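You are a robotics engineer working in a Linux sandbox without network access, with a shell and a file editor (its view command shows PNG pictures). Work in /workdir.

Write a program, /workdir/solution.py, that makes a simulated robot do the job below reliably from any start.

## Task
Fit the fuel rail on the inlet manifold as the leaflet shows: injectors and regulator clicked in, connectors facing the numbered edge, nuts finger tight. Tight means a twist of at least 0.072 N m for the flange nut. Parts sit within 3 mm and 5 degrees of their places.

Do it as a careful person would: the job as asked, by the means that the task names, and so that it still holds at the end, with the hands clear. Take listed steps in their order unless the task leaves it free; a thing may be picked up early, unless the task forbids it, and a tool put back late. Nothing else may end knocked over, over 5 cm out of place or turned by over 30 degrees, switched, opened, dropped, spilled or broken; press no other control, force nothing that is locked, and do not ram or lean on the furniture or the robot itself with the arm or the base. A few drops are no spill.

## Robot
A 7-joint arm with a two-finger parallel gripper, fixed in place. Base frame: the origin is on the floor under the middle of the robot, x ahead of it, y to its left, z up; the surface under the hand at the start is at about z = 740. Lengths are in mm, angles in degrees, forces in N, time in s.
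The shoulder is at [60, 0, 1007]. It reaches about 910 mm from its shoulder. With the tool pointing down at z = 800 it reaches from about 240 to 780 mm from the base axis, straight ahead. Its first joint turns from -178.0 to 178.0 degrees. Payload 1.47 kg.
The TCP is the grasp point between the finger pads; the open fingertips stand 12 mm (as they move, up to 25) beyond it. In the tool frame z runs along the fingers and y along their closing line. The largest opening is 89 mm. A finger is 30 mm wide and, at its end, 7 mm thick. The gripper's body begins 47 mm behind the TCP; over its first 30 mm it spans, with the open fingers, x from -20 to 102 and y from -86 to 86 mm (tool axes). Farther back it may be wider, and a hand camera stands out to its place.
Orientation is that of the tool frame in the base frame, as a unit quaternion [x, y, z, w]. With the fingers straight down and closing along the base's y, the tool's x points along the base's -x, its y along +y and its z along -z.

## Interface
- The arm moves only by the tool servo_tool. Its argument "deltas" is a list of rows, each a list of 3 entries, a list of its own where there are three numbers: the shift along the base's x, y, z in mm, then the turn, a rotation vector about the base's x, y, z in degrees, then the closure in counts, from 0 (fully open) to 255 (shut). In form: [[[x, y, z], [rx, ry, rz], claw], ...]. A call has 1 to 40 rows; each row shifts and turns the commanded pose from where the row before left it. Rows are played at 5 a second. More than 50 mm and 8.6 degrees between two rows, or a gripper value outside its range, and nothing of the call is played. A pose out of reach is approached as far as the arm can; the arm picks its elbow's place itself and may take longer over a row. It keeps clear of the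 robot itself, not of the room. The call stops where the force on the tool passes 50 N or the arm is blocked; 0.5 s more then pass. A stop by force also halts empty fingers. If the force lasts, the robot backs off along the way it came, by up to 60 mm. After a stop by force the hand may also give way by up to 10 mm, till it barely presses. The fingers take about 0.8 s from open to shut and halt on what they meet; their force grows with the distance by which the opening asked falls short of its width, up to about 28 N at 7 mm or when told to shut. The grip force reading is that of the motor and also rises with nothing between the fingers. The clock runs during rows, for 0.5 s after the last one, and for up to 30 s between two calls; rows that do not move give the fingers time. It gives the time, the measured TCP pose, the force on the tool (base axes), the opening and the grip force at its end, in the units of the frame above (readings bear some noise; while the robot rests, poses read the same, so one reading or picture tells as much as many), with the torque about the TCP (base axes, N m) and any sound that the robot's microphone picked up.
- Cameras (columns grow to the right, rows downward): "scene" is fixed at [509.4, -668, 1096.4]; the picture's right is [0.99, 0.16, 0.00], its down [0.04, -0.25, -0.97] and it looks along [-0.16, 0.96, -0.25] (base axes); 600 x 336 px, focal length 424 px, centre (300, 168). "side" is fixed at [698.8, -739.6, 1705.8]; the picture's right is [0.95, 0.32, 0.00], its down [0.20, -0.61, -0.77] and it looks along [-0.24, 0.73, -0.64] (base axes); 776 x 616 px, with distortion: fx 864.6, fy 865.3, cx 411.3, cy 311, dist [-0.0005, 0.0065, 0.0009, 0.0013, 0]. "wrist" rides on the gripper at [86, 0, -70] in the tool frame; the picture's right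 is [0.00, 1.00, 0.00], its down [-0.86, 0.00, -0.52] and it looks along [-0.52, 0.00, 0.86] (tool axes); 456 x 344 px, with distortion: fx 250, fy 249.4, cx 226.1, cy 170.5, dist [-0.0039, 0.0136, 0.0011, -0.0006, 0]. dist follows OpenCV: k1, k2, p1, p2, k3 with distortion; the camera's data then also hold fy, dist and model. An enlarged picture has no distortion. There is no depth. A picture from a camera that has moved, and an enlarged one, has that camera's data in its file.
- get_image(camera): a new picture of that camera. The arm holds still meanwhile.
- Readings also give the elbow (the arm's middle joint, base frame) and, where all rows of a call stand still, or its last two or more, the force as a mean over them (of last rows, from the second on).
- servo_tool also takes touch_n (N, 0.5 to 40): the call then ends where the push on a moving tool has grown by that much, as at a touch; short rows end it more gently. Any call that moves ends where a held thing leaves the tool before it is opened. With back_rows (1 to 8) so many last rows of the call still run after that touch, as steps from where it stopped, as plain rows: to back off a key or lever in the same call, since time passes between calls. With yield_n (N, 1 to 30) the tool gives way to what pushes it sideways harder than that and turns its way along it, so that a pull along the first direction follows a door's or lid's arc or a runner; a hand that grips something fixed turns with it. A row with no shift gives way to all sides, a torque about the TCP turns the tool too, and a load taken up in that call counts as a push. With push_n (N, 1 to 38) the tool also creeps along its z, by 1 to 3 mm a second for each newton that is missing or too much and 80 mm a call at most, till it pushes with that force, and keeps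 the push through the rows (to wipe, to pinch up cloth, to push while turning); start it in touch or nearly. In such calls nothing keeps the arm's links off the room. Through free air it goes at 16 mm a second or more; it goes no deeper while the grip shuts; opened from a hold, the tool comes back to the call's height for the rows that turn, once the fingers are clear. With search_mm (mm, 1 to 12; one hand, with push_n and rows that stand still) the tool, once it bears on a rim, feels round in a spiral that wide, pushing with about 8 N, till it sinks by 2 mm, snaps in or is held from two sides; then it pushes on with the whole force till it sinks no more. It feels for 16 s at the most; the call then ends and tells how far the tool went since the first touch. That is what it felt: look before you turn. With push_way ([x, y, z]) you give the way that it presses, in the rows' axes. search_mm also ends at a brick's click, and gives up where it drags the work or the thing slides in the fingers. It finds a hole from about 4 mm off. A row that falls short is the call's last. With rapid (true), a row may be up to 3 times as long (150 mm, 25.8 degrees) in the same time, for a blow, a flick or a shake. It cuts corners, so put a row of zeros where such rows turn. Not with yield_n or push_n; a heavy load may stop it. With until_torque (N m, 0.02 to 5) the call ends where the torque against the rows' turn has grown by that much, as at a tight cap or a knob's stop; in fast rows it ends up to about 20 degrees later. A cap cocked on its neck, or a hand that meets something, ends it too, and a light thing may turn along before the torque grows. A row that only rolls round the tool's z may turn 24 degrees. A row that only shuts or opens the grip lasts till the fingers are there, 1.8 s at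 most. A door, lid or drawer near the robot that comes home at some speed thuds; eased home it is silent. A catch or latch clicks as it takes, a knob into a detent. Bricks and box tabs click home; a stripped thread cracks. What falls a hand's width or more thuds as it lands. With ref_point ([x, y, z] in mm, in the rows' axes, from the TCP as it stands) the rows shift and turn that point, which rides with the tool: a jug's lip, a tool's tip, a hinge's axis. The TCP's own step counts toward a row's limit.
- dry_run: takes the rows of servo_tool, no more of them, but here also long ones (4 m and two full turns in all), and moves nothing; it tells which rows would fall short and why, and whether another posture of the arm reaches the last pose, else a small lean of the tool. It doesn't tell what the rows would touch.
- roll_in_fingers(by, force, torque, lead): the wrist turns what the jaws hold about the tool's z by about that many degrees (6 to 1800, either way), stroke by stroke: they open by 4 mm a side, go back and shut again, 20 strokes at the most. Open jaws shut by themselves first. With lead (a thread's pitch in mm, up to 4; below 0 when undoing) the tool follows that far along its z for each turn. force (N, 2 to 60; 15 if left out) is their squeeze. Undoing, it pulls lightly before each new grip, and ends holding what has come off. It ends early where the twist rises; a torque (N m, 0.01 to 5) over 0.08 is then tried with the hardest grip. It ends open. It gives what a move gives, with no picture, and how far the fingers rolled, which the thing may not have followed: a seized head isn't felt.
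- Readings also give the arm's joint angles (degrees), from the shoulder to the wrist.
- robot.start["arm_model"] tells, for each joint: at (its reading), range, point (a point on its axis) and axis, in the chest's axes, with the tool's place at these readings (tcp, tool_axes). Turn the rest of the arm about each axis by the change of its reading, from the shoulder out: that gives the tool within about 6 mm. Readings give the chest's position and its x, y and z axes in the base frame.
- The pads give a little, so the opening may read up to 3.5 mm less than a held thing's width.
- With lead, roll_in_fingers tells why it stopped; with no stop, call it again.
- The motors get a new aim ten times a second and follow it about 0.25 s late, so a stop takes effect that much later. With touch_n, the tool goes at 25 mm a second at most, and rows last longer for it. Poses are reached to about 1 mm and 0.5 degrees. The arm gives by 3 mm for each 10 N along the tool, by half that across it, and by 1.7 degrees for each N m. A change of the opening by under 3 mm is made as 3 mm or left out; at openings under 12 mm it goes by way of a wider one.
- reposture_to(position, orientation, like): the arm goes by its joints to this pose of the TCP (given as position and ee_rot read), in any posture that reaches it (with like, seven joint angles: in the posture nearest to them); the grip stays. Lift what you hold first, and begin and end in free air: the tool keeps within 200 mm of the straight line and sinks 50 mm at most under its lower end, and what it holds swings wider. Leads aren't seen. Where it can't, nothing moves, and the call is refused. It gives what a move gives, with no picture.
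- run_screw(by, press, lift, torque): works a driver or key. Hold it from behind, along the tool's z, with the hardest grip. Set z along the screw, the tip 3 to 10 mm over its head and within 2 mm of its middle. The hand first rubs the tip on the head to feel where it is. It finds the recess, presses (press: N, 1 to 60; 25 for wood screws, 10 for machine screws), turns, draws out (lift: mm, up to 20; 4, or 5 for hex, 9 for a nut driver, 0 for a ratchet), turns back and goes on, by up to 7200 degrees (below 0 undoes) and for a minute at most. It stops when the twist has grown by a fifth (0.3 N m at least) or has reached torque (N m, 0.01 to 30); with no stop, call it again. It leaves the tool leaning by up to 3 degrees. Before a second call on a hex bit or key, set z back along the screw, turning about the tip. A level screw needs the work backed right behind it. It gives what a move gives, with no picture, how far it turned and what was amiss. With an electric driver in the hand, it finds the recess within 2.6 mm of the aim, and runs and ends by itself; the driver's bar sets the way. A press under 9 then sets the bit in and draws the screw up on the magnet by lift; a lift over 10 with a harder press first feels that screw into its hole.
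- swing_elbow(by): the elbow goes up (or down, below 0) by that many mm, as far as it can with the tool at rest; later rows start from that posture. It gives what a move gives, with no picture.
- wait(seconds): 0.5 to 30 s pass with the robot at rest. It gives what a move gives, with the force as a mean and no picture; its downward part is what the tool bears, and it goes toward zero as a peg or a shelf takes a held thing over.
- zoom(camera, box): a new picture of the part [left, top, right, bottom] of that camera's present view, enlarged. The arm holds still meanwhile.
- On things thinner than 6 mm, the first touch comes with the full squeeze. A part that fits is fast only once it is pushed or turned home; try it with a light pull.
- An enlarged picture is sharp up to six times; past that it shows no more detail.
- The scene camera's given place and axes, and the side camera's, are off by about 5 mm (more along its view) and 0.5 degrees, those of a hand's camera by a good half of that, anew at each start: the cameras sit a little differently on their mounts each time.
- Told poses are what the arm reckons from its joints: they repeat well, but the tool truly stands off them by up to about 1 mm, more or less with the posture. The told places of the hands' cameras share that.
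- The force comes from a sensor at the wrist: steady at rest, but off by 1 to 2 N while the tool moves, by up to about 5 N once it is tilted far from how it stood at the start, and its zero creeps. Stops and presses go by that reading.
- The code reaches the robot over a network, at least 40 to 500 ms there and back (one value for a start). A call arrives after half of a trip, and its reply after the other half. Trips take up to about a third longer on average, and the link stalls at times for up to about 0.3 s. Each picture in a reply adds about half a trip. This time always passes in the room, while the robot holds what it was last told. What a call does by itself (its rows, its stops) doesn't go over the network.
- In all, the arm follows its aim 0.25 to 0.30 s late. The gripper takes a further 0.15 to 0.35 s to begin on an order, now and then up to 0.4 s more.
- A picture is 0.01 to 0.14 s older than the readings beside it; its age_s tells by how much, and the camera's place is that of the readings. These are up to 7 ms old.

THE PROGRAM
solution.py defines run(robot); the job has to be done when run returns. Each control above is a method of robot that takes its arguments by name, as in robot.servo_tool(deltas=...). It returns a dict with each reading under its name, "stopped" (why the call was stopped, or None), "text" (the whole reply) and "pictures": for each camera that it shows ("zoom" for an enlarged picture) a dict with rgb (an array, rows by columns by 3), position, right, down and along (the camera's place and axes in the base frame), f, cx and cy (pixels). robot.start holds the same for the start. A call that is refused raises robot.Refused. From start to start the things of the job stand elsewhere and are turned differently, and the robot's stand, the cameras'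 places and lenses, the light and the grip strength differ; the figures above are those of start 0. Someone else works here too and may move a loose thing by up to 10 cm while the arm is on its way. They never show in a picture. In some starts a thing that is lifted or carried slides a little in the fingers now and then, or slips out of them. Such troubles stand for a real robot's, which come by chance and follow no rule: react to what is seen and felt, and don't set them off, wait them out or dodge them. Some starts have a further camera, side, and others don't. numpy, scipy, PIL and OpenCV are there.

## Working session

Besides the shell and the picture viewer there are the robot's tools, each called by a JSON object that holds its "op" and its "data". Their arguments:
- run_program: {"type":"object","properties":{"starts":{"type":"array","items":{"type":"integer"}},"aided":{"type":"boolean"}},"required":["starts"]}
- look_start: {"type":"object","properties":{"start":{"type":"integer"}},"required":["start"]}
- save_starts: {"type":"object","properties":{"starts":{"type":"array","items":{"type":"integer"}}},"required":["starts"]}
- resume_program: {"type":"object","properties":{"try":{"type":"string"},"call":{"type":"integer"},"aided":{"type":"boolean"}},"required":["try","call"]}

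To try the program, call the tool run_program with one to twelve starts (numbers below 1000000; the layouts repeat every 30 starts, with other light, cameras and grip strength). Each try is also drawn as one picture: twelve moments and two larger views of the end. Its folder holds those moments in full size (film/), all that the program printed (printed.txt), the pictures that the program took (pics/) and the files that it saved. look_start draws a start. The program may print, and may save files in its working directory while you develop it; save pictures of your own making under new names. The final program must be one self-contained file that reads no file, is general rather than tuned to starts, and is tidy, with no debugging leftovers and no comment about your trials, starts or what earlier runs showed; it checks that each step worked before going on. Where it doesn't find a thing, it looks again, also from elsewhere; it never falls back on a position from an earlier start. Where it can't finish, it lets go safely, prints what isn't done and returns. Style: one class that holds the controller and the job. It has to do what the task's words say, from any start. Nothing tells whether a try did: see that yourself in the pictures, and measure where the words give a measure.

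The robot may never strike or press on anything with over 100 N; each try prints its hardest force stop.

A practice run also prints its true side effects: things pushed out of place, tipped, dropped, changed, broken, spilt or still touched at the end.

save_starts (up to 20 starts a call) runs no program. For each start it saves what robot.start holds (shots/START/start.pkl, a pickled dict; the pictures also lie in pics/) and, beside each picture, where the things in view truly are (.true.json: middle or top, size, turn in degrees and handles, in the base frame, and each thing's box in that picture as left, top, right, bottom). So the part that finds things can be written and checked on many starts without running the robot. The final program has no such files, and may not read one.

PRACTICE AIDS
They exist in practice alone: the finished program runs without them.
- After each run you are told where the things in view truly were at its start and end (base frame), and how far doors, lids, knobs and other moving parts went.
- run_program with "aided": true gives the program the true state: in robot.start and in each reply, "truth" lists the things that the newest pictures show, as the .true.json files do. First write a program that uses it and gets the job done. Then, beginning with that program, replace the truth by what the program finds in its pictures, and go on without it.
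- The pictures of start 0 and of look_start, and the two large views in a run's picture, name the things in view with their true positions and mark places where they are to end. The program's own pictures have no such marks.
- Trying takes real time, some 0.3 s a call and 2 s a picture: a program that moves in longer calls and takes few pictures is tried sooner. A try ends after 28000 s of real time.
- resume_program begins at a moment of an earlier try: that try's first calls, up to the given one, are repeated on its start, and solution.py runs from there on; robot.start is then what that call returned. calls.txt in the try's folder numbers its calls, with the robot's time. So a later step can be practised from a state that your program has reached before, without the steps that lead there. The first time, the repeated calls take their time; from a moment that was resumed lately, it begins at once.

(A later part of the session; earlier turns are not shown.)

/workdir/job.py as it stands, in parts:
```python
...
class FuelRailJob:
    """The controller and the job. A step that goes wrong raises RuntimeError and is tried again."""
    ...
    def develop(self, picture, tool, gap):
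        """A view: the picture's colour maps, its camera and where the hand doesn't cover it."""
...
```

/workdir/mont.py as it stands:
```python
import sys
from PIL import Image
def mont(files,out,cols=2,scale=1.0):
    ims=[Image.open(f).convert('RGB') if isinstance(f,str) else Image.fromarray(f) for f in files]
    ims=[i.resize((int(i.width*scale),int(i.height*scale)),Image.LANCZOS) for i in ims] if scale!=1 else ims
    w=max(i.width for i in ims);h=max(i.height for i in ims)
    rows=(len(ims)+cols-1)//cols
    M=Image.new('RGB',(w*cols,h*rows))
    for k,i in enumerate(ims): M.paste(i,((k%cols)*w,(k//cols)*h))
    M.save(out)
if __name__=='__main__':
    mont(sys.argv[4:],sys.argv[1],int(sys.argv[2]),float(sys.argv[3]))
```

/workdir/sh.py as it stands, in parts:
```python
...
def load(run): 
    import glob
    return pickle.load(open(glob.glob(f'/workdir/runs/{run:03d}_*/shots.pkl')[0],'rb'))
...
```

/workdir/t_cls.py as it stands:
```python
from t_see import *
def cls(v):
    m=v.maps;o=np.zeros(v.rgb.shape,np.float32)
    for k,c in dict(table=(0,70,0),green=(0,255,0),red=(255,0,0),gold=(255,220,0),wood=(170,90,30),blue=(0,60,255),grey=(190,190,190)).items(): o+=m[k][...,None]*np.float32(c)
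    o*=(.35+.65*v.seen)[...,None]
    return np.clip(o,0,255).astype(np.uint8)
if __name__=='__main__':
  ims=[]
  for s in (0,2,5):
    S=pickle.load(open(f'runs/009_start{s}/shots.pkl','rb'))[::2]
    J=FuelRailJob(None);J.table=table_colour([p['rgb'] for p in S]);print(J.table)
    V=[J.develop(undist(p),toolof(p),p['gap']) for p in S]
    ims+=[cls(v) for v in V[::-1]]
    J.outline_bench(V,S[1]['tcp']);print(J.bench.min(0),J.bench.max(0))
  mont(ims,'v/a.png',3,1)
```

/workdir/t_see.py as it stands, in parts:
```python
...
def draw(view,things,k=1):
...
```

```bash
                return [pose for a, b in steps for pose in leg(a, b)]
        raise RuntimeError('no clear way for the hand')

    def travel(self, goal):
        stopped = self.follow(self.route(goal))
        if stopped:
            raise RuntimeError(f'stopped on the way: {stopped}')
        if norm((goal - self.tool)[:3, 3]) > 5 or norm(spin(self.tool, goal)) > 3:
            raise RuntimeError('the arm fell short')

    def unwind(self):
        """Brings the arm to its plain posture, high over the table."""
        bearing = self.bearing(self.tool[:3, 3])
        goal = self.polar(bearing, 450, 1090) @ downward(bearing, 20)
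        self.note(self.robot.reposture_to(position=goal[:3, 3].tolist(),
                                          orientation=Rotation.from_matrix(goal[:3, :3]).as_quat().tolist(),
                                          like=self.solve(goal[None])[0][0].tolist()))

    # ------------------------------------------------------------ seeing

    def picture(self, point=None, half=None):
        """A view from the wrist camera, enlarged to half mm around a point if one is given."""
        size = np.array(self.lens['rgb'].shape[1::-1], float)
        centre, extent = size / 2, size / 2
        if point is not None:
            local = apply(inv(self.tool @ CAMERA), point)
            extent = extent * np.clip(self.lens['f'] * half / local[2] / extent[1], 1 / 6, 1)
            centre = local[:2] / local[2] * self.lens['f'] + [self.lens['cx'], self.lens['cy']]
            centre = np.clip(centre, extent, size - extent)
        shot = self.robot.zoom(camera='wrist', box=[*map(float, centre - extent), *map(float, centre + extent)])
        return self.develop(shot['pictures']['zoom'], self.tool, self.gap)

'''
old=s[s.index("    def develop("):]
old=old.replace('''        maps = mosaic(views, [view.open for view in views], look.colours, grid)
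        main = maps[look.colours[0]]
        if self.bench is not None:
            on_bench = np.zeros_like(main)
            paint(on_bench, (self.bench - grid[0, 0, :2]) / step, 1)
            main *= on_bench
        maps = {colour: np.pad(values, margin) for colour, values in maps.items()}
''','''        maps = mosaic(views, [view.open for view in views], look.colours, grid)
        maps = {colour: np.pad(values, margin) for colour, values in maps.items()}
''')
a=old.index("        found = []\n");b=old.index("            top, left")
old=old[:a]+'''        seeds = cv2.GaussianBlur(main, (0, 0), blur) - cv2.blur(main, (int(10 * blur) | 1,) * 2)
        if self.bench is not None:
            on_bench = np.zeros_like(main)
            paint(on_bench, (self.bench - origin[:2]) / step, 1)
            seeds *= on_bench
        found = []
        for _ in range(look.tries):
            row, column = np.unravel_index(seeds.argmax(), seeds.shape)
            if seeds.max() < 0.15:
                break
'''+old[b:]
old=old.replace('''                for solid in SHAPES[kind]:
                    paint(main, (apply(item.pose, solid.corners) - origin)[:, :2] / step, 0)
            cv2.circle(main, (int(column), int(row)), int(2.5 * blur), 0, -1)
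''','''                for solid, image in product(SHAPES[kind], (main, seeds)):
                    paint(image, (apply(item.pose, solid.corners) - origin)[:, :2] / step, 0)
            cv2.circle(seeds, (int(column), int(row)), int(3 * blur), 0, -1)
''').replace("np.ones((7, 7), np.uint8)","np.ones((13, 13), np.uint8)")
head=head.replace("FULL_GAP = 88.8\n","FULL_GAP = 88.8\nSTILL = [(np.zeros(3), np.zeros(3))]\n")
for k,n in (('manifold',3),('leaflet',3),('injector block',4),('regulator block',4),('rail',3),('regulator',3),('injector',8),('spacer',14),('nut',14)):
    import re
    head=re.sub(r"('%s': Record\(count=\d)"%k,r"\1, tries=%d"%n,head)
tail='''
    def scan(self, views, centre, half, kinds):
        """Brings the list of loose things up to date with what the views show."""
        for kind in kinds:
            found = [item for item in self.search(kind, views, centre, half) if self.believable(item, views)]
            kept = [old for old in self.all_of(kind)
                    if not (self.in_sight(old, views) and abs(middle(old) - centre)[:2].max() < half - RADIUS[kind])
                    and all(norm(middle(old) - middle(item)) > RADIUS[kind] / 2 + 5 for item in found)]
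            if kind == 'leaflet' and not found:
                continue
            loose = LOOKS[kind].count - len(self.all_of(kind, fixed=True)) + (2 if kind in ('nut', 'spacer') else 0)
            self.things = [item for item in self.things if item.kind != kind or item.fixed] + (found + kept)[:loose]

    def believable(self, item, views):
        if item.kind == 'leaflet':
            return item.match > 0.3 and item.pose[:3, 1] @ self.manifold.pose[:3, 1] > 0.5
        if item.kind in ('nut', 'spacer'):
            if (item.shade < 0.72) != (item.kind == 'spacer'):
                return False
            if any(kind == item.kind and norm(middle(item) - point) < 8 for kind, point in self.mirages):
                return False
        return item.match > 0.35 and item.score > 0.3 and self.in_sight(item, views)

    def look(self, point, half, attitude=None, sides=(0,), skip=None):
        """Enlarged views of a point from nearly above, if possible with the tool turned to this attitude.

        sides: for each view, the angle by which the camera stands to the side.
        """
        bearing = self.bearing(point)
        attitudes = [downward(bearing + yaw, lean) for yaw in range(-135, 136, 45) for lean in (0, 15, 30)]
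        costs = [12 + norm(spin(self.tool, pose)) / 30 for pose in attitudes]
        if attitude is not None:
            attitudes.append(frame(*attitude[:3, :3].T))
            costs.append(0)
        choices = list(product(range(len(attitudes)), (10, 17, 25, 32), (135, 160, 200, 250, 320)))
        index, angle, span = (np.array(column) for column in zip(*choices))
        turned = np.array(attitudes)[index]
        spread = np.degrees(np.arctan(0.7 * half / span))
        costs = np.array(costs)[index] + span / 40 + 40 * ramp(31 - angle + spread, 32, 42)
        costs += 20 * ramp(angle + spread, 42, 52)
        stations = []
        for side in sides:
            rays = unit(np.stack([-np.tan(np.radians(angle)), 0 * angle + np.tan(np.radians(side)), 1 + 0 * angle], 1))
            rays = (turned[:, :3, :3] @ rays[..., None])[..., 0]
            stations.append(shift(*(point - rays * span[:, None]).T) @ turned @ shift(*-CAMERA[:3, 3]))
            sightline = point - rays[:, None] * np.arange(30, 135, 15)[:, None]
            costs += 20 * ramp(self.room(sightline, 0, self.others(skip)).min(1), half / 3, 0)
            costs += np.degrees(np.arccos(-rays[:, 2])) / 6 / len(sides)
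            costs += np.where(self.clearance(stations[-1], self.gap, self.things, True) > 12, 0, np.inf)
        for poses in stations:
            costs = self.rate(poses, self.gap, self.things, costs, most=10)
        if not np.isfinite(costs.min()):
            raise RuntimeError('no place to look from')
        views = []
        for pose in sorted((poses[costs.argmin()] for poses in stations), key=lambda p: norm(p - self.tool)):
            self.travel(pose)
            views.append(self.picture(point, half))
        return views

    def find_ring(self, point, radius, attitude=None, sign=1, reach=6):
        view, = self.look(point, radius + reach + 6, attitude)
        centre = ring(view, point, radius, reach, sign)
        if centre is None:
            raise RuntimeError('a hole or a stud is not where it was expected')
        return centre

    def find_manifold(self):
        """Sweeps the camera round, first toward the front, until the blue plate is in sight."""
        start = self.bearing(self.tool[:3, 3])
        views = []
        for swing in (0, 35, 70, -35, 105, -70, 140):
            bearing = start - np.copysign(1, start) * swing
            self.travel(self.polar(bearing, 460, 1085) @ downward(bearing, 28))
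            views.append(self.picture())
            self.table = table_colour([view.rgb for view in views])
            for view in views:
                view.maps = classify(view.rgb, self.table)
            for item in self.search('manifold', views, self.shoulder, 850):
                facing = item.pose[:3, 1] @ unit(item.pose[:3, 3] - self.shoulder)
                if item.match > 0.45 and facing > 0.4:
                    item.fixed = True
                    self.manifold, self.things = item, [item]
                    return
        raise RuntimeError('the manifold is not in sight')

    def calibrate(self):
        """Finds how the camera sits on the hand, and the manifold's place, from its bosses and studs."""
        views = []
        for x, yaws in ((-70, (0, 100, 200)), (70, (160, 60, -20))):
            for yaw in yaws:
                self.travel(self.manifold.pose @ shift(x, -15, 215) @ downward(yaw))
                views.append(self.picture())
        first = self.manifold.pose

        def poses(values):
            return shift(*values[:3]) @ turn(*values[3:6]), first @ shift(*values[6:9]) @ turn(z=values[9])

        def misses(values):
            mount, manifold = poses(values)
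            pairs = [(apply(inv(told @ mount) @ manifold, mark), ray) for told, mark, ray in sightings]
            return np.concatenate([(local - ray * local[2])[:2] for local, ray in pairs]
                                  + [values / [20, 20, 20, 2, 2, 2, 50, 50, 3, 20]])

        values = np.zeros(10)
        for reach, marks in ((12, [(b, 7.5, 1) for b in BOSSES]),
                             (2, [(b, 7.5, 1) for b in BOSSES] + [(s, 3, -1) for s in STUDS])):
            sightings = []
            for view, (mark, radius, sign) in product(views, marks):
                centre = ring(view, apply(self.manifold.pose, mark), radius, reach, sign)
                if centre is not None:
                    local = apply(inv(view.pose), centre)
                    sightings.append((view.told, mark, local / local[2]))
            if len(sightings) < 8:
                raise RuntimeError('the bosses are not in sight')
            result = least_squares(misses, values, loss='soft_l1', f_scale=0.3)
            values = result.x
            self.mount, self.manifold.pose = poses(values)
            for view in views:
                view.pose = view.told @ self.mount
        if np.median(abs(result.fun)) > 0.6:
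            raise RuntimeError('the bosses do not match the manifold')

    def survey(self, swing=0):
        """Looks over the whole table and lists all that lies on it."""
        centre = self.manifold.pose[:3, 3]
        stations = [(side, 580, 1060, 31) for side in (-48, -16, 16, 48)] + [(side, 390, 1060, 24) for side in (42, 0, -42)]
        mirror = 1 if wrap(self.bearing(self.tool[:3, 3]) - self.bearing(centre)) < 0 else -1
        views = []
        for side, radius, height, lean in stations:
            bearing = self.bearing(centre) + mirror * side + swing
            self.travel(self.polar(bearing, radius, height) @ downward(bearing, lean))
            views.append(self.picture())
        self.outline_bench(views, centre)
        self.things = [item for item in self.things if item.fixed or item.kind == 'leaflet']
        self.scan(views, centre, 750, list(LOOKS)[1:])

    def examine(self, part, attitude):
        """Measures a part closely from two sides. Returns it, or None if it isn't there."""
        if part.kind == 'rail':
            views = [self.look(apply(part.pose, tab), 60, attitude, skip=part)[0] for tab in TABS]
            views[0].open, views[1].open = views[0].seen, views[1].seen
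            fit(part, views, (10, 10, 0.3, 0.3, 0.3, 5))
            holes = [ring(view, apply(part.pose, tab), 5.15, 3) for view, tab in zip(views, TABS)]
            if holes[0] is None or holes[1] is None:
                return None
            part.pose = shift(*(holes[0] + holes[1]) / 2) @ turn(z=heading(holes[1] - holes[0])) @ shift(*-np.mean(TABS, 0))
            return part
        centre = middle(part)
        views = self.look(centre, RADIUS[part.kind] + 16, attitude, (-15, 15), part)
        if part.fixed:
            for view in views:
                view.open = view.seen
            return part if fit(part, views, (5, 5, 3, 5, 5, 30)).score > 0.4 else None
        found = [item for item in self.search(part.kind, views, centre, RADIUS[part.kind] + 25)
                 if self.believable(item, views) and norm(middle(item) - centre) < 20]
        if not found:
            return None
        part.pose = min(found, key=lambda item: norm(middle(item) - centre)).pose
        return part

    # ------------------------------------------------------------ planning grips

    def grips(self, part, upright=False):
        """Ways to take a part, the best first. upright: only with the tool along its axis."""
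        choices = []
        for point, directions, width, cost in PINCHES[part.kind]:
            centre = apply(part.pose, point)
            tools, costs = [], []
            for closing in np.array(directions) @ part.pose[:3, :3].T:
                if abs(closing[2]) > (0.5 if len(directions) == 2 else 0.14):
                    continue
                down = unit(closing * closing[2] - UP)
                if upright:
                    down = -part.pose[:3, 2]
                    if abs(down @ closing) > 0.1:
                        continue
                base = frame(np.cross(closing, down), closing, down, centre)
                lean, across, depth = np.array(list(product(
                    [0] if upright else (0, -15, 15, -30, 30, -42, 42, -50, 50, -58, 58),
                    [0] if upright else (0, -5, 5, -9, 9), (3.5, 4.5, 6, 9, 13)))).T
                tools.append(base @ turn(y=lean) @ shift(across, 0, depth - fingertip(width)))
                costs.append(cost + 12 * abs(closing[2]) + abs(lean) / 30 + abs(across) / 10
                             + 8 * ramp(np.minimum(depth, 15 - abs(across)), 7, 3) + depth / 20)
            if not tools:
                continue
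            tools, costs = np.concatenate(tools), np.concatenate(costs)
            tips = [(x, y, fingertip(width)) for x in (-14, 14) for y in (-width / 2 - 7, width / 2 + 7)]
            fine = apply(tools, tips)[..., 2].min(1) > TABLE + (2.4 if part.kind == 'nut' else 1.8)
            tools, costs = tools[fine], costs[fine]
            balls = hand_balls(width)
            fine = self.room(apply(tools, balls[:, :3]), balls[:, 3], [part]).min(1) > -1.9
            tools, costs = tools[fine], costs[fine]
            for spare, extra in ((14, 0), (7, 5)):
                rated = self.rate(tools, min(width + spare, FULL_GAP), self.others(part), costs + extra, most=150)
                choices += [Record(tool=tools[i], centre=centre, width=width, gap=width + spare, cost=rated[i])
                            for i in np.flatnonzero(np.isfinite(rated))]
        return sorted(choices, key=lambda grip: grip.cost)

    def pair(self, part, grips, places, costs=0.0):
        """The best grip with which the part can also be put at one of these places, or None."""
        best, tried = None, []
        for grip in grips:
            if len(tried) == 24 or (best and grip.cost > best.cost - 3):
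                break
            if any(norm(spin(grip.tool, other.tool)) < 7 and grip.width == other.width for other in tried):
                continue
            tried.append(grip)
            rated = grip.cost + self.rate(places @ inv(part.pose) @ grip.tool, grip.gap, self.others(part), costs, 10)
            if np.isfinite(rated.min()) and (best is None or rated.min() < best.cost):
                best = Record(part=part, grip=grip, place=places[rated.argmin()], cost=rated.min(), aside=False)
        return best

    def free_places(self, part):
        """Poses on bare table where the part would be easy to take, and their costs."""
        side, radius, yaw = np.array(list(product(range(-66, 67, 6), range(300, 641, 40), range(0, 360, 30)))).T
        bearing = self.bearing(self.manifold.pose[:3, 3]) + side
        centre = middle(part)
        places = self.polar(bearing, radius, 0) @ turn(z=yaw) @ shift(-centre[0], -centre[1], 0) @ part.pose
        places = shift(z=TABLE - apply(part.pose, CORNERS[part.kind])[:, 2].min()) @ places
        balls = part_balls(part.kind)
        points = apply(places, balls[:, :3])
        edges = unit(np.roll(self.bench, -1, 0) - self.bench)
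        inward = np.column_stack([-edges[:, 1], edges[:, 0]])
        inside = (points[..., :2] @ inward.T - (self.bench * inward).sum(1)).min((1, 2)) > 75
        wide = self.room(points, balls[:, 3] + (10 if part.kind == 'rail' else 40), self.others(part)).min(1)
        costs = 20 * ramp(wide, 30, 0) + norm(points.mean(1) - centre, axis=1) / 100 + abs(radius - 480) / 40
        if abs(part.pose[2, 2]) < 0.9:
            costs += 15 * ramp(abs(abs(wrap(heading(places[:, :3, 2]) - bearing)) - 110), 20, 50)
        best = np.argsort(np.where(inside & (wide > 0), costs, np.inf))[:min(150, (inside & (wide > 0)).sum())]
        return places[best], costs[best]

    def plan_aside(self, part):
        places, costs = self.free_places(part)
        plan = self.pair(part, self.grips(part), places, costs) if len(places) else None
        if plan:
            plan.aside, plan.cost = True, plan.cost / 2 + 30
        return plan

    def plan(self, part, places):
        """How to bring a part to one of the places: at once, or by first laying it aside."""
        plan = self.pair(part, self.grips(part, upright=part.fixed or part.kind in ('spacer', 'nut', 'rail')), places)
        if part.fixed or (plan and plan.cost < 30):
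            return plan
        return min(filter(None, (plan, self.plan_aside(part))), key=lambda p: p.cost, default=None)

    # ------------------------------------------------------------ handling

    def take(self, part, grip):
        self.set_gap(grip.gap)
        self.travel(shift(z=40) @ grip.tool)
        self.follow([shift(z=22) @ grip.tool], step=10, touch_n=5)
        self.follow([grip.tool], step=3, touch_n=4)
        if norm((grip.tool - self.tool)[:3, 3]) > 2.5:
            raise RuntimeError(f'the fingers met something beside the {part.kind}')
        self.set_gap(0)
        if abs(self.gap - grip.width) > 3:
            self.set_gap(grip.gap)
            raise RuntimeError(f'the fingers missed the {part.kind}')
        slip = apply(inv(grip.tool), self.tool[:3, 3]) * [1, 0, 1]
        self.held = Record(kind=part.kind, grip=shift(*-slip) @ inv(grip.tool) @ part.pose, home=part.pose,
                           width=self.gap, opening=grip.gap)
        self.things = self.others(part)

    def tool_for(self, place):
        return place @ inv(self.held.grip)

    def check_hold(self):
        if self.gap < self.held.width - 4:
            kind, self.held = self.held.kind, None
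            raise RuntimeError(f'the {kind} slipped out')

    def release(self, fixed=False):
        item = thing(self.held.kind, self.tool @ self.held.grip, fixed)
        self.set_gap(self.held.opening)
        self.held = None
        self.things.append(item)
        self.rise(45)
        return item

    def put_down(self, place):
        self.travel(shift(z=30) @ self.tool_for(place))
        self.check_hold()
        if self.follow([shift(z=8) @ self.tool_for(place)], step=5, touch_n=4) is None:
            self.lower(12, 3)
        return self.release()

    def insert(self, place, depth):
        """Lowers the held part by depth into or onto its place, and feels round where it meets the rim."""
        goal = self.tool_for(place)
        self.travel(shift(z=depth + 20) @ goal)
        self.check_hold()
        for x, y in PECKS:
            self.follow([shift(x, y, depth + 2.5) @ goal], step=5, touch_n=5)
            if not self.lower(7, 3):
                self.lower(depth, 3, step=1.5)
            self.check_hold()
            if self.tool[2, 3] < goal[2, 3] + min(depth / 2, 6):
                return
            self.rise(3.5)
        raise RuntimeError(f'the {self.held.kind} did not go into its place')

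    def fetch(self, kind, places):
        """Picks up a part in a grip that serves for one of the places, and returns that place."""
        for _ in range(6):
            plans = [self.plan(part, places) for part in self.all_of(kind)]
            plan = min(filter(None, plans), key=lambda p: p.cost, default=None)
            if plan is None:
                raise RuntimeError(f'no {kind} can be taken')
            self.set_gap(FULL_GAP)
            part = self.examine(plan.part, plan.grip.tool)
            if part is None:
                self.mirages.append((kind, middle(plan.part)))
                raise RuntimeError(f'the {kind} is not where it was seen')
            plan = self.plan(part, places)
            if plan is None:
                continue
            self.take(part, plan.grip)
            self.rise(40)
            if not plan.aside:
                return plan.place
            self.put_down(plan.place)
        raise RuntimeError(f'the {kind} does not come to lie where it can be taken')

    def stand_up(self, kind, depth):
        """Stands a lying part in a hole of its block, so that it can be taken from above."""
        block, = self.all_of(kind + ' block')
        holes, radius = HOLES[block.kind]
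        view, = self.look(middle(block) + 11 * UP, RADIUS[block.kind] * 0.8, skip=block)
        holes = [ring(view, hole, radius, 12) for hole in apply(block.pose, holes)]
        holes = [hole for hole in holes if hole is not None]
        if not holes:
            raise RuntimeError(f'the {block.kind} is not where it was seen')
        places = np.concatenate([shift(*hole - depth * UP) @ turn(z=np.arange(0, 360, 15)) for hole in holes])
        if kind == 'injector':
            places = places[np.isfinite(self.rate(places @ shift(z=57) @ downward(90), 35, self.things, most=100))]
        self.insert(self.fetch(kind, places), depth)
        return self.release(fixed=True)

    def retake(self, part, places):
        """Takes a standing part from above, in a grip that serves for one of the places."""
        for _ in range(2):
            plan = self.plan(part, places)
            if plan is None:
                raise RuntimeError(f'the standing {part.kind} cannot be taken')
            if _ == 0:
                self.set_gap(FULL_GAP)
                if self.examine(part, plan.grip.tool) is None:
                    self.things = self.others(part)
                    raise RuntimeError(f'the {part.kind} does not stand where it was put')
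        self.take(part, plan.grip)
        return plan.place

    def click(self):
        self.heard.clear()
        self.play(STILL * 20, push_n=21, yield_n=4)
        print('click', self.heard, self.reply['text'])
        self.lower(-12, 40, step=1) if False else None

    # ------------------------------------------------------------ the job

    def on_manifold(self, point, yaws=0.0):
        return self.manifold.pose @ shift(*point) @ turn(z=yaws)

    def fit_injector(self, boss):
        seat = self.on_manifold(boss - 12.3 * UP)
        self.retake(self.stand_up('injector', 12), seat[None])
        self.rise(35)
        seat[:2, 3] = self.find_ring(apply(self.manifold.pose, boss), 7.5, self.tool_for(seat))[:2]
        self.insert(seat, 12.3)
        self.click()
        self.release(fixed=True)

    def fit_spacer(self, stud):
        seat = self.fetch('spacer', self.on_manifold([*stud[:2], POST_TOP], np.arange(0, 360, 30)))
        seat[:2, 3] = self.find_ring(apply(self.manifold.pose, stud), 3, self.tool_for(seat), -1, 3)[:2]
        self.insert(seat, stud[2] - POST_TOP)
        self.release(fixed=True)

    def run(self):
        self.unwind()
        self.find_manifold()
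        self.calibrate()
        self.survey()
        for boss in BOSSES:
            self.fit_injector(boss)
        for stud in STUDS:
            self.fit_spacer(stud)


def run(robot):
    FuelRailJob(robot).run()
'''
head=head.replace("STILL = [(np.zeros(3), np.zeros(3))]\n","""STILL = [(np.zeros(3), np.zeros(3))]
PECKS = [(0, 0)] + [tuple(radius * turn(z=angle)[:2, 0]) for radius, count in ((1.7, 6), (3.3, 12))
                    for angle in np.arange(count) * 360 / count]
""")
open('job.py','w').write(head+body+old+tail)
E
cat > harness.py <<'E'
import sys,time,pickle,traceback,os
sys.path.insert(0,'/workdir')
import numpy as np, cv2, job
from job import *
from t_see import draw,terr
def r1(x): return np.round(np.asarray(x,float),1).tolist()
def desc(t):
    return f"{t.kind}@{r1(middle(t))} ax{np.round(t.pose[:3,2],2).tolist()} yaw{heading(t.pose[:3,0]):.1f} m{getattr(t,'match',0):.2f} s{t.score:.2f}"+(f" sh{t.shade:.2f}" if t.kind in('nut','spacer') and hasattr(t,'shade') else '')
class Spy:
    def __init__(s,r): s.r=r; s.n=0; s.start=r.start; s.Refused=r.Refused; s.truth=None
    def __getattr__(s,k):
        f=getattr(s.r,k)
        def g(**kw):
            s.n+=1; o=f(**kw)
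            if o.get('truth'): s.truth=o['truth']
            return o
        return g
class Dbg(FuelRailJob):
    def log(s,*a): print(f"[{s.robot.n} {s.reply['time']:.0f}s]",*a,flush=True)
    def setup(s): s.views=[]; s.depth=0; s.t0=time.time()
    def develop(s,p,tool,gap):
        v=super().develop(p,tool,gap); s.views.append(dict(pic={k:p[k] for k in ('rgb','right','down','along','position','f','cx','cy')},tool=tool,gap=gap,n=s.robot.n,truth=s.robot.truth,things=pickle.dumps(s.things),held=pickle.dumps(s.held))); return v
    def note(s,r):
        o=super().note(r)
        if o or r.get('heard') or any('reach' in k for k in r): s.log('   !',o,r.get('heard'),[k for k in r if 'reach' in k],r['position'],'F',r['contact_force'],'gap',r['finger_gap'])
        return o
    def travel(s,g):
        try: super().travel(g)
        finally:
            q=s.solve(s.tool[None])[0][0]; d=np.array(s.reply['joint angles'])-q
            if abs(d).max()>25: s.log('   posture',r1(s.reply['joint angles']),r1(q))
    def state(s): return {k:getattr(s,k) for k in ('things','mount','table','bench','manifold','held','claw','mirages','arm','chest','shoulder','lens')}
    def snap(s): pickle.dump(s.state(),open(f'state_{s.robot.n}.pkl','wb'))
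    def dump(s):
        pickle.dump(dict(views=s.views,**s.state()),open('views.pkl','wb')); print('real',round(time.time()-s.t0),'calls',s.robot.n,'pics',len(s.views),'cpu',round(time.process_time()))
def wrap_(name,after=None,snap=False):
    if not hasattr(FuelRailJob,name): return
    def f(s,*a,**k):
        if snap: s.snap(); s.log('>>',name,*[r1(x) if isinstance(x,np.ndarray) and x.ndim==1 else x for x in a if isinstance(x,str) or (isinstance(x,np.ndarray) and x.ndim==1)])
        o=getattr(FuelRailJob,name)(s,*a,**k)
        if after: s.log(name,after(s,o,*a))
        return o
    setattr(Dbg,name,f)
wrap_('find_manifold',lambda s,o:desc(s.manifold))
wrap_('calibrate',lambda s,o:(r1(s.mount[:3,3]),np.round(spin(np.eye(4),s.mount),2).tolist(),r1(s.manifold.pose[:3,3]),r1(heading(s.manifold.pose[:3,0]))))
wrap_('survey',lambda s,o,*a:''.join('\n      '+desc(t) for t in s.things if not t.fixed))
wrap_('examine',lambda s,o,*a:o and desc(o))
wrap_('find_ring',lambda s,o,p,*a:r1(o-p))
wrap_('take',lambda s,o,p,g:f'{p.kind} gap {s.gap} w {g.width} cost {g.cost:.1f} z {np.round(g.tool[:3,2],2).tolist()} err {r1((s.tool-g.tool)[:3,3])}')
wrap_('insert',lambda s,o,p,d:r1((s.tool@s.held.grip-p)[:3,3]))
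wrap_('put_down',lambda s,o,p:r1((o.pose-p)[:3,3]))
for n in ('fit_injector','fit_spacer','fit_rail','fit_nut','fit_regulator'): wrap_(n,None,True)
def make(robot,state=None):
    sp=Spy(robot)
    if state is None:
        J=Dbg.__new__(Dbg); J.setup(); J.__init__(sp)
    else:
        J=Dbg.__new__(Dbg); J.setup(); J.robot=sp; J.__dict__.update(pickle.load(open('/workdir/runs/'+state,'rb'))); J.heard=[]
        sp.n=int(state.split('_')[-1][:-4]); J.note(sp.wait(seconds=.5))
    return J
def guard(J,f):
    try: f()
    except Exception: traceback.print_exc(file=sys.stdout)
    finally: J.dump()
E
cat > solution.py <<'E'
import sys; sys.path.insert(0,'/workdir')
from harness import *
def run(robot):
    J=make(robot); guard(J,J.run)
E
python3 -c "import harness"; wc -l job.py
```

```text
1129 job.py
```

{"op": "run_program", "data": {"starts": [7], "aided": true}}

```text
start 7: the program ran to its end; ended at 92 s after 36 calls; force stops 0; side effects: none; picture: runs/010_start7/film.png
truly, at the start (base frame, mm): fuel rail middle [457.0, -62.0, 762.0], turned -100.0 degrees; rail spacer middle [672.0, -292.0, 750.0], turned 34.0 degrees; rail spacer middle [668.0, -240.0, 750.0], turned -82.0 degrees; fuel injector middle [622.0, 238.0, 750.0], turned 57.0 degrees; fuel injector middle [363.0, 204.0, 750.0], turned 89.0 degrees; fuel injector middle [386.0, 352.0, 750.0], turned -111.0 degrees; fuel injector middle [635.0, 185.0, 750.0], turned 16.0 degrees; pressure regulator middle [476.0, -325.0, 761.0], turned 28.0 degrees; flange nut middle [435.0, -331.0, 745.0], turned -166.0 degrees; flange nut middle [551.0, -453.0, 745.0], turned -37.0 degrees; fuel rail leaflet middle [827.0, 34.0, 873.0], turned -94.0 degrees; injector block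 middle [500.0, 290.0, 751.0], turned -90.0 degrees
truly, at the end (base frame, mm): fuel rail middle [457.0, -62.0, 762.0], turned -100.0 degrees; rail spacer middle [672.0, -292.0, 750.0], turned 34.0 degrees; rail spacer middle [668.0, -240.0, 750.0], turned -82.0 degrees; fuel injector middle [622.0, 238.0, 750.0], turned 57.0 degrees; fuel injector middle [363.0, 204.0, 750.0], turned 89.0 degrees; fuel injector middle [386.0, 352.0, 750.0], turned -111.0 degrees; fuel injector middle [635.0, 185.0, 750.0], turned 16.0 degrees; pressure regulator middle [476.0, -325.0, 761.0], turned 28.0 degrees; flange nut middle [435.0, -331.0, 745.0], turned -166.0 degrees; flange nut middle [551.0, -453.0, 745.0], turned -37.0 degrees; injector block middle [500.0, 290.0, 751.0], turned -90.0 degrees
np.median([sample(view.maps['light'], view, top).mean() / np.median(sample(view.maps['light'], view, around))
[29 65s] survey 
      leaflet@[852.9, 84.8, 873.3] ax[0.0, -0.0, 1.0] yaw-106.9 m0.41 s0.05
      injector block@[500.1, 291.4, 751.0] ax[-0.0, 0.0, 1.0] yaw-0.0 m0.91 s0.84
      regulator block@[600.6, -380.0, 751.0] ax[0.0, -0.0, 1.0] yaw0.2 m0.78 s0.82
      rail@[441.6, -57.0, 762.0] ax[0.0, -0.0, 1.0] yaw-100.2 m0.79 s0.84
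      regulator@[472.4, -327.0, 763.5] ax[-0.63, -0.31, 0.71] yaw-152.8 m0.73 s0.61
      injector@[619.7, 231.6, 751.0] ax[0.84, -0.55, 0.01] yaw113.7 m0.72 s0.61
      injector@[387.6, 359.7, 751.0] ax[-0.92, 0.38, 0.0] yaw67.6 m0.71 s0.53
      injector@[363.0, 198.0, 750.8] ax[1.0, -0.05, 0.08] yaw-92.7 m0.70 s0.50
      injector@[628.5, 182.2, 750.8] ax[0.28, -0.96, 0.02] yaw46.0 m0.65 s0.64
      spacer@[672.8, -291.9, 750.0] ax[-0.0, 0.0, 1.0] yaw2.0 m0.72 s0.55 sh0.31
      spacer@[667.4, -239.3, 750.0] ax[0.0, -0.0, 1.0] yaw-3.2 m0.59 s0.46 sh0.35
      nut@[554.2, -452.8, 745.0] ax[-0.0, 0.0, 1.0] yaw0.9 m0.50 s0.52 sh1.44
      nut@[736.7, 49.0, 745.0] ax[-0.0, 0.0, 1.0] yaw-0.0 m0.46 s0.59 sh1.00
      nut@[309.9, -659.3, 745.0] ax[-0.0, 0.0, 1.0] yaw-0.6 m0.45 s0.46 sh0.96
      nut@[901.9, -175.0, 745.0] ax[-0.0, -0.0, 1.0] yaw-0.2 m0.40 s0.40 sh1.34
[29 65s] >> fit_injector [-144.8, 0.0, 45.0]
[30 78s]    posture [16.1, 27.3, 32.8, 108.4, -35.4, 57.2, 124.9] [45.3, 23.3, -0.2, 109.6, -18.9, 51.7, 114.2]
[33 88s]    posture [-21.2, 37.1, 52.3, 112.7, -4.1, 78.8, 38.6] [25.2, 24.8, 0.0, 112.0, 19.3, 82.2, 18.1]
[35 91s]    posture [-29.5, 30.8, 51.7, 119.2, -4.4, 79.0, 31.0] [18.5, 20.3, 0.0, 118.7, 14.6, 81.0, 13.3]
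[36 91s] examine None
Traceback (most recent call last):
  File "/workdir/harness.py", line 62, in guard
    try: f()
         ~^^
  File "/workdir/job.py", line 1123, in run
    self.fit_injector(boss)
    ~~~~~~~~~~~~~~~~~^^^^^^
  File "/workdir/harness.py", line 40, in f
    o=getattr(FuelRailJob,name)(s,*a,**k)
  File "/workdir/job.py", line 1104, in fit_injector
    self.retake(self.stand_up('injector', 12), seat[None])
                ~~~~~~~~~~~~~^^^^^^^^^^^^^^^^
  File "/workdir/job.py", line 1074, in stand_up
    self.insert(self.fetch(kind, places), depth)
                ~~~~~~~~~~^^^^^^^^^^^^^^
  File "/workdir/job.py", line 1051, in fetch
    raise RuntimeError(f'the {kind} is not where it was seen')
RuntimeError: the injector is not where it was seen
real 113 calls 36 pics 17 cpu 14
```

```bash
cd /workdir && head -8 runs/010_start7/printed.txt; grep -n "^def \|^class \|    def " job.py | awk -F: '{printf "%s:%s ", $1, $2}' | sed 's/ *def //g; s/([^ ]*//g' | cut -c1-1500; cat > vw.py <<'E'
import sys,glob
from t_see import *
from t_cls import cls
def loadrun(run):
    D=pickle.load(open(glob.glob(f'/workdir/runs/{run}*/views.pkl')[0],'rb'))
    J=FuelRailJob.__new__(FuelRailJob);J.__dict__.update({k:v for k,v in D.items() if k!='views'});J.heard=[]
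    return J,D['views']
def view(J,d):
    v=J.develop(d['pic'],d['tool'],d['gap']);return v
def truthof(d):
    T=d['truth'];return T['things'] if isinstance(T,dict) else T
if __name__=='__main__':
    J,V=loadrun(sys.argv[1]);idx=eval(sys.argv[2]);mode=sys.argv[5] if len(sys.argv)>5 else 'o';ims=[]
    print(len(V),[(i,V[i]['n']) for i in idx])
    for i in idx:
        v=view(J,V[i]);j=i%len(V)
        th=pickle.loads(V[j+1]['things']) if j+1<len(V) else J.things
        if 'f' in mode: th=J.things
        if 'o' in mode or 'f' in mode: ims.append(draw(v,[t for t in th if t.kind!='manifold' or 'm' in mode]))
        if 'r' in mode: ims.append(np.clip(255*(v.rgb/255.)**.75,0,255).astype(np.uint8))
        if 'c' in mode: ims.append(cls(v))
    mont(ims,'v/a.png',int(sys.argv[3]),float(sys.argv[4]))
E
python3 vw.py 010 "range(-10,0)" 4 1 f
```

```text
[3 6s] find_manifold manifold@[568.9, -53.8, 806.8] ax[0.0, 0.0, 1.0] yaw-90.0 m0.56 s0.61
[15 35s] calibrate ([-2.1, 4.3, 4.5], [0.23, 0.21, 0.16], [520.8, -49.0, 740.0], -89.9)
/workdir/job.py:388: RuntimeWarning: divide by zero encountered in scalar divide
  return np.median([sample(view.maps['light'], view, top).mean() / np.median(sample(view.maps['light'], view, around))
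[29 65s] survey 
      leaflet@[852.9, 84.8, 873.3] ax[0.0, -0.0, 1.0] yaw-106.9 m0.41 s0.05
      injector block@[500.1, 291.4, 751.0] ax[-0.0, 0.0, 1.0] yaw-0.0 m0.91 s0.84
      regulator block@[600.6, -380.0, 751.0] ax[0.0, -0.0, 1.0] yaw0.2 m0.78 s0.82
18:shift y=0.0, z=0.0) 25:turn y=0.0, z=0.0) 34:frame y, z, origin= 0, 0)) 40:apply points) 47:spin goal) 53:unit 57:heading 61:wrap 65:ramp low, high) 69:downward lean=0.0) 76:box x, y, z, pose=np.eye 82:rod z, radius, pose=np.eye top=None, sides=32) 91:distance pose, points) 180:thing pose, fixed=False) 184:middle 188:resting attitude) 203:fingertip 208:hand_balls 226:part_balls 240:project points) 245:sample view, points) 252:paint pixels, value) 257:table_colour 264:classify table) 280:mosaic masks, colours, grid) 292:level_grid half, step) 298:stencil pose, step) 316:outline item, colours) 345:fit views, slack, reach=6.0, axes=np.eye colours=None) 384:shade views) 392:ring centre, radius, reach, sign=1) 425:class FuelRailJob 428:__init__ robot) 442:note reply) 451:bearing point) 454:polar bearing, radius, height) 459:forward joints) 469:solve poses) 492:room points, radii, things) 504:others item) 507:clearance poses, gap, things, laden=False) 517:arm_clearance joints) 522:rate poses, gap, things, costs=0.0, most=40, laden=False) 538:play rows, **options) 548:follow path, step=40.0, **options) 557:set_gap gap) 561:lower depth, force, step=1.0) 566:rise height) 569:route goal) 585:leg b) 610:travel goal) 617:unwind 627:picture point=None, half=None) 639:develop picture, tool, gap) 656:all_of kind, fixed=False) 659:uncovered view, kind) 674:in_sight item, views) 678:search kind, views, centre, half) 726:slack half) 731:outline_bench views, centre) 740:scan views, centre, h
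17 [(-10, 17), (-9, 19), (-8, 21), (-7, 23), (-6, 25), (-5, 27), (-4, 29), (-3, 31), (-2, 34), (-1, 36)]
```

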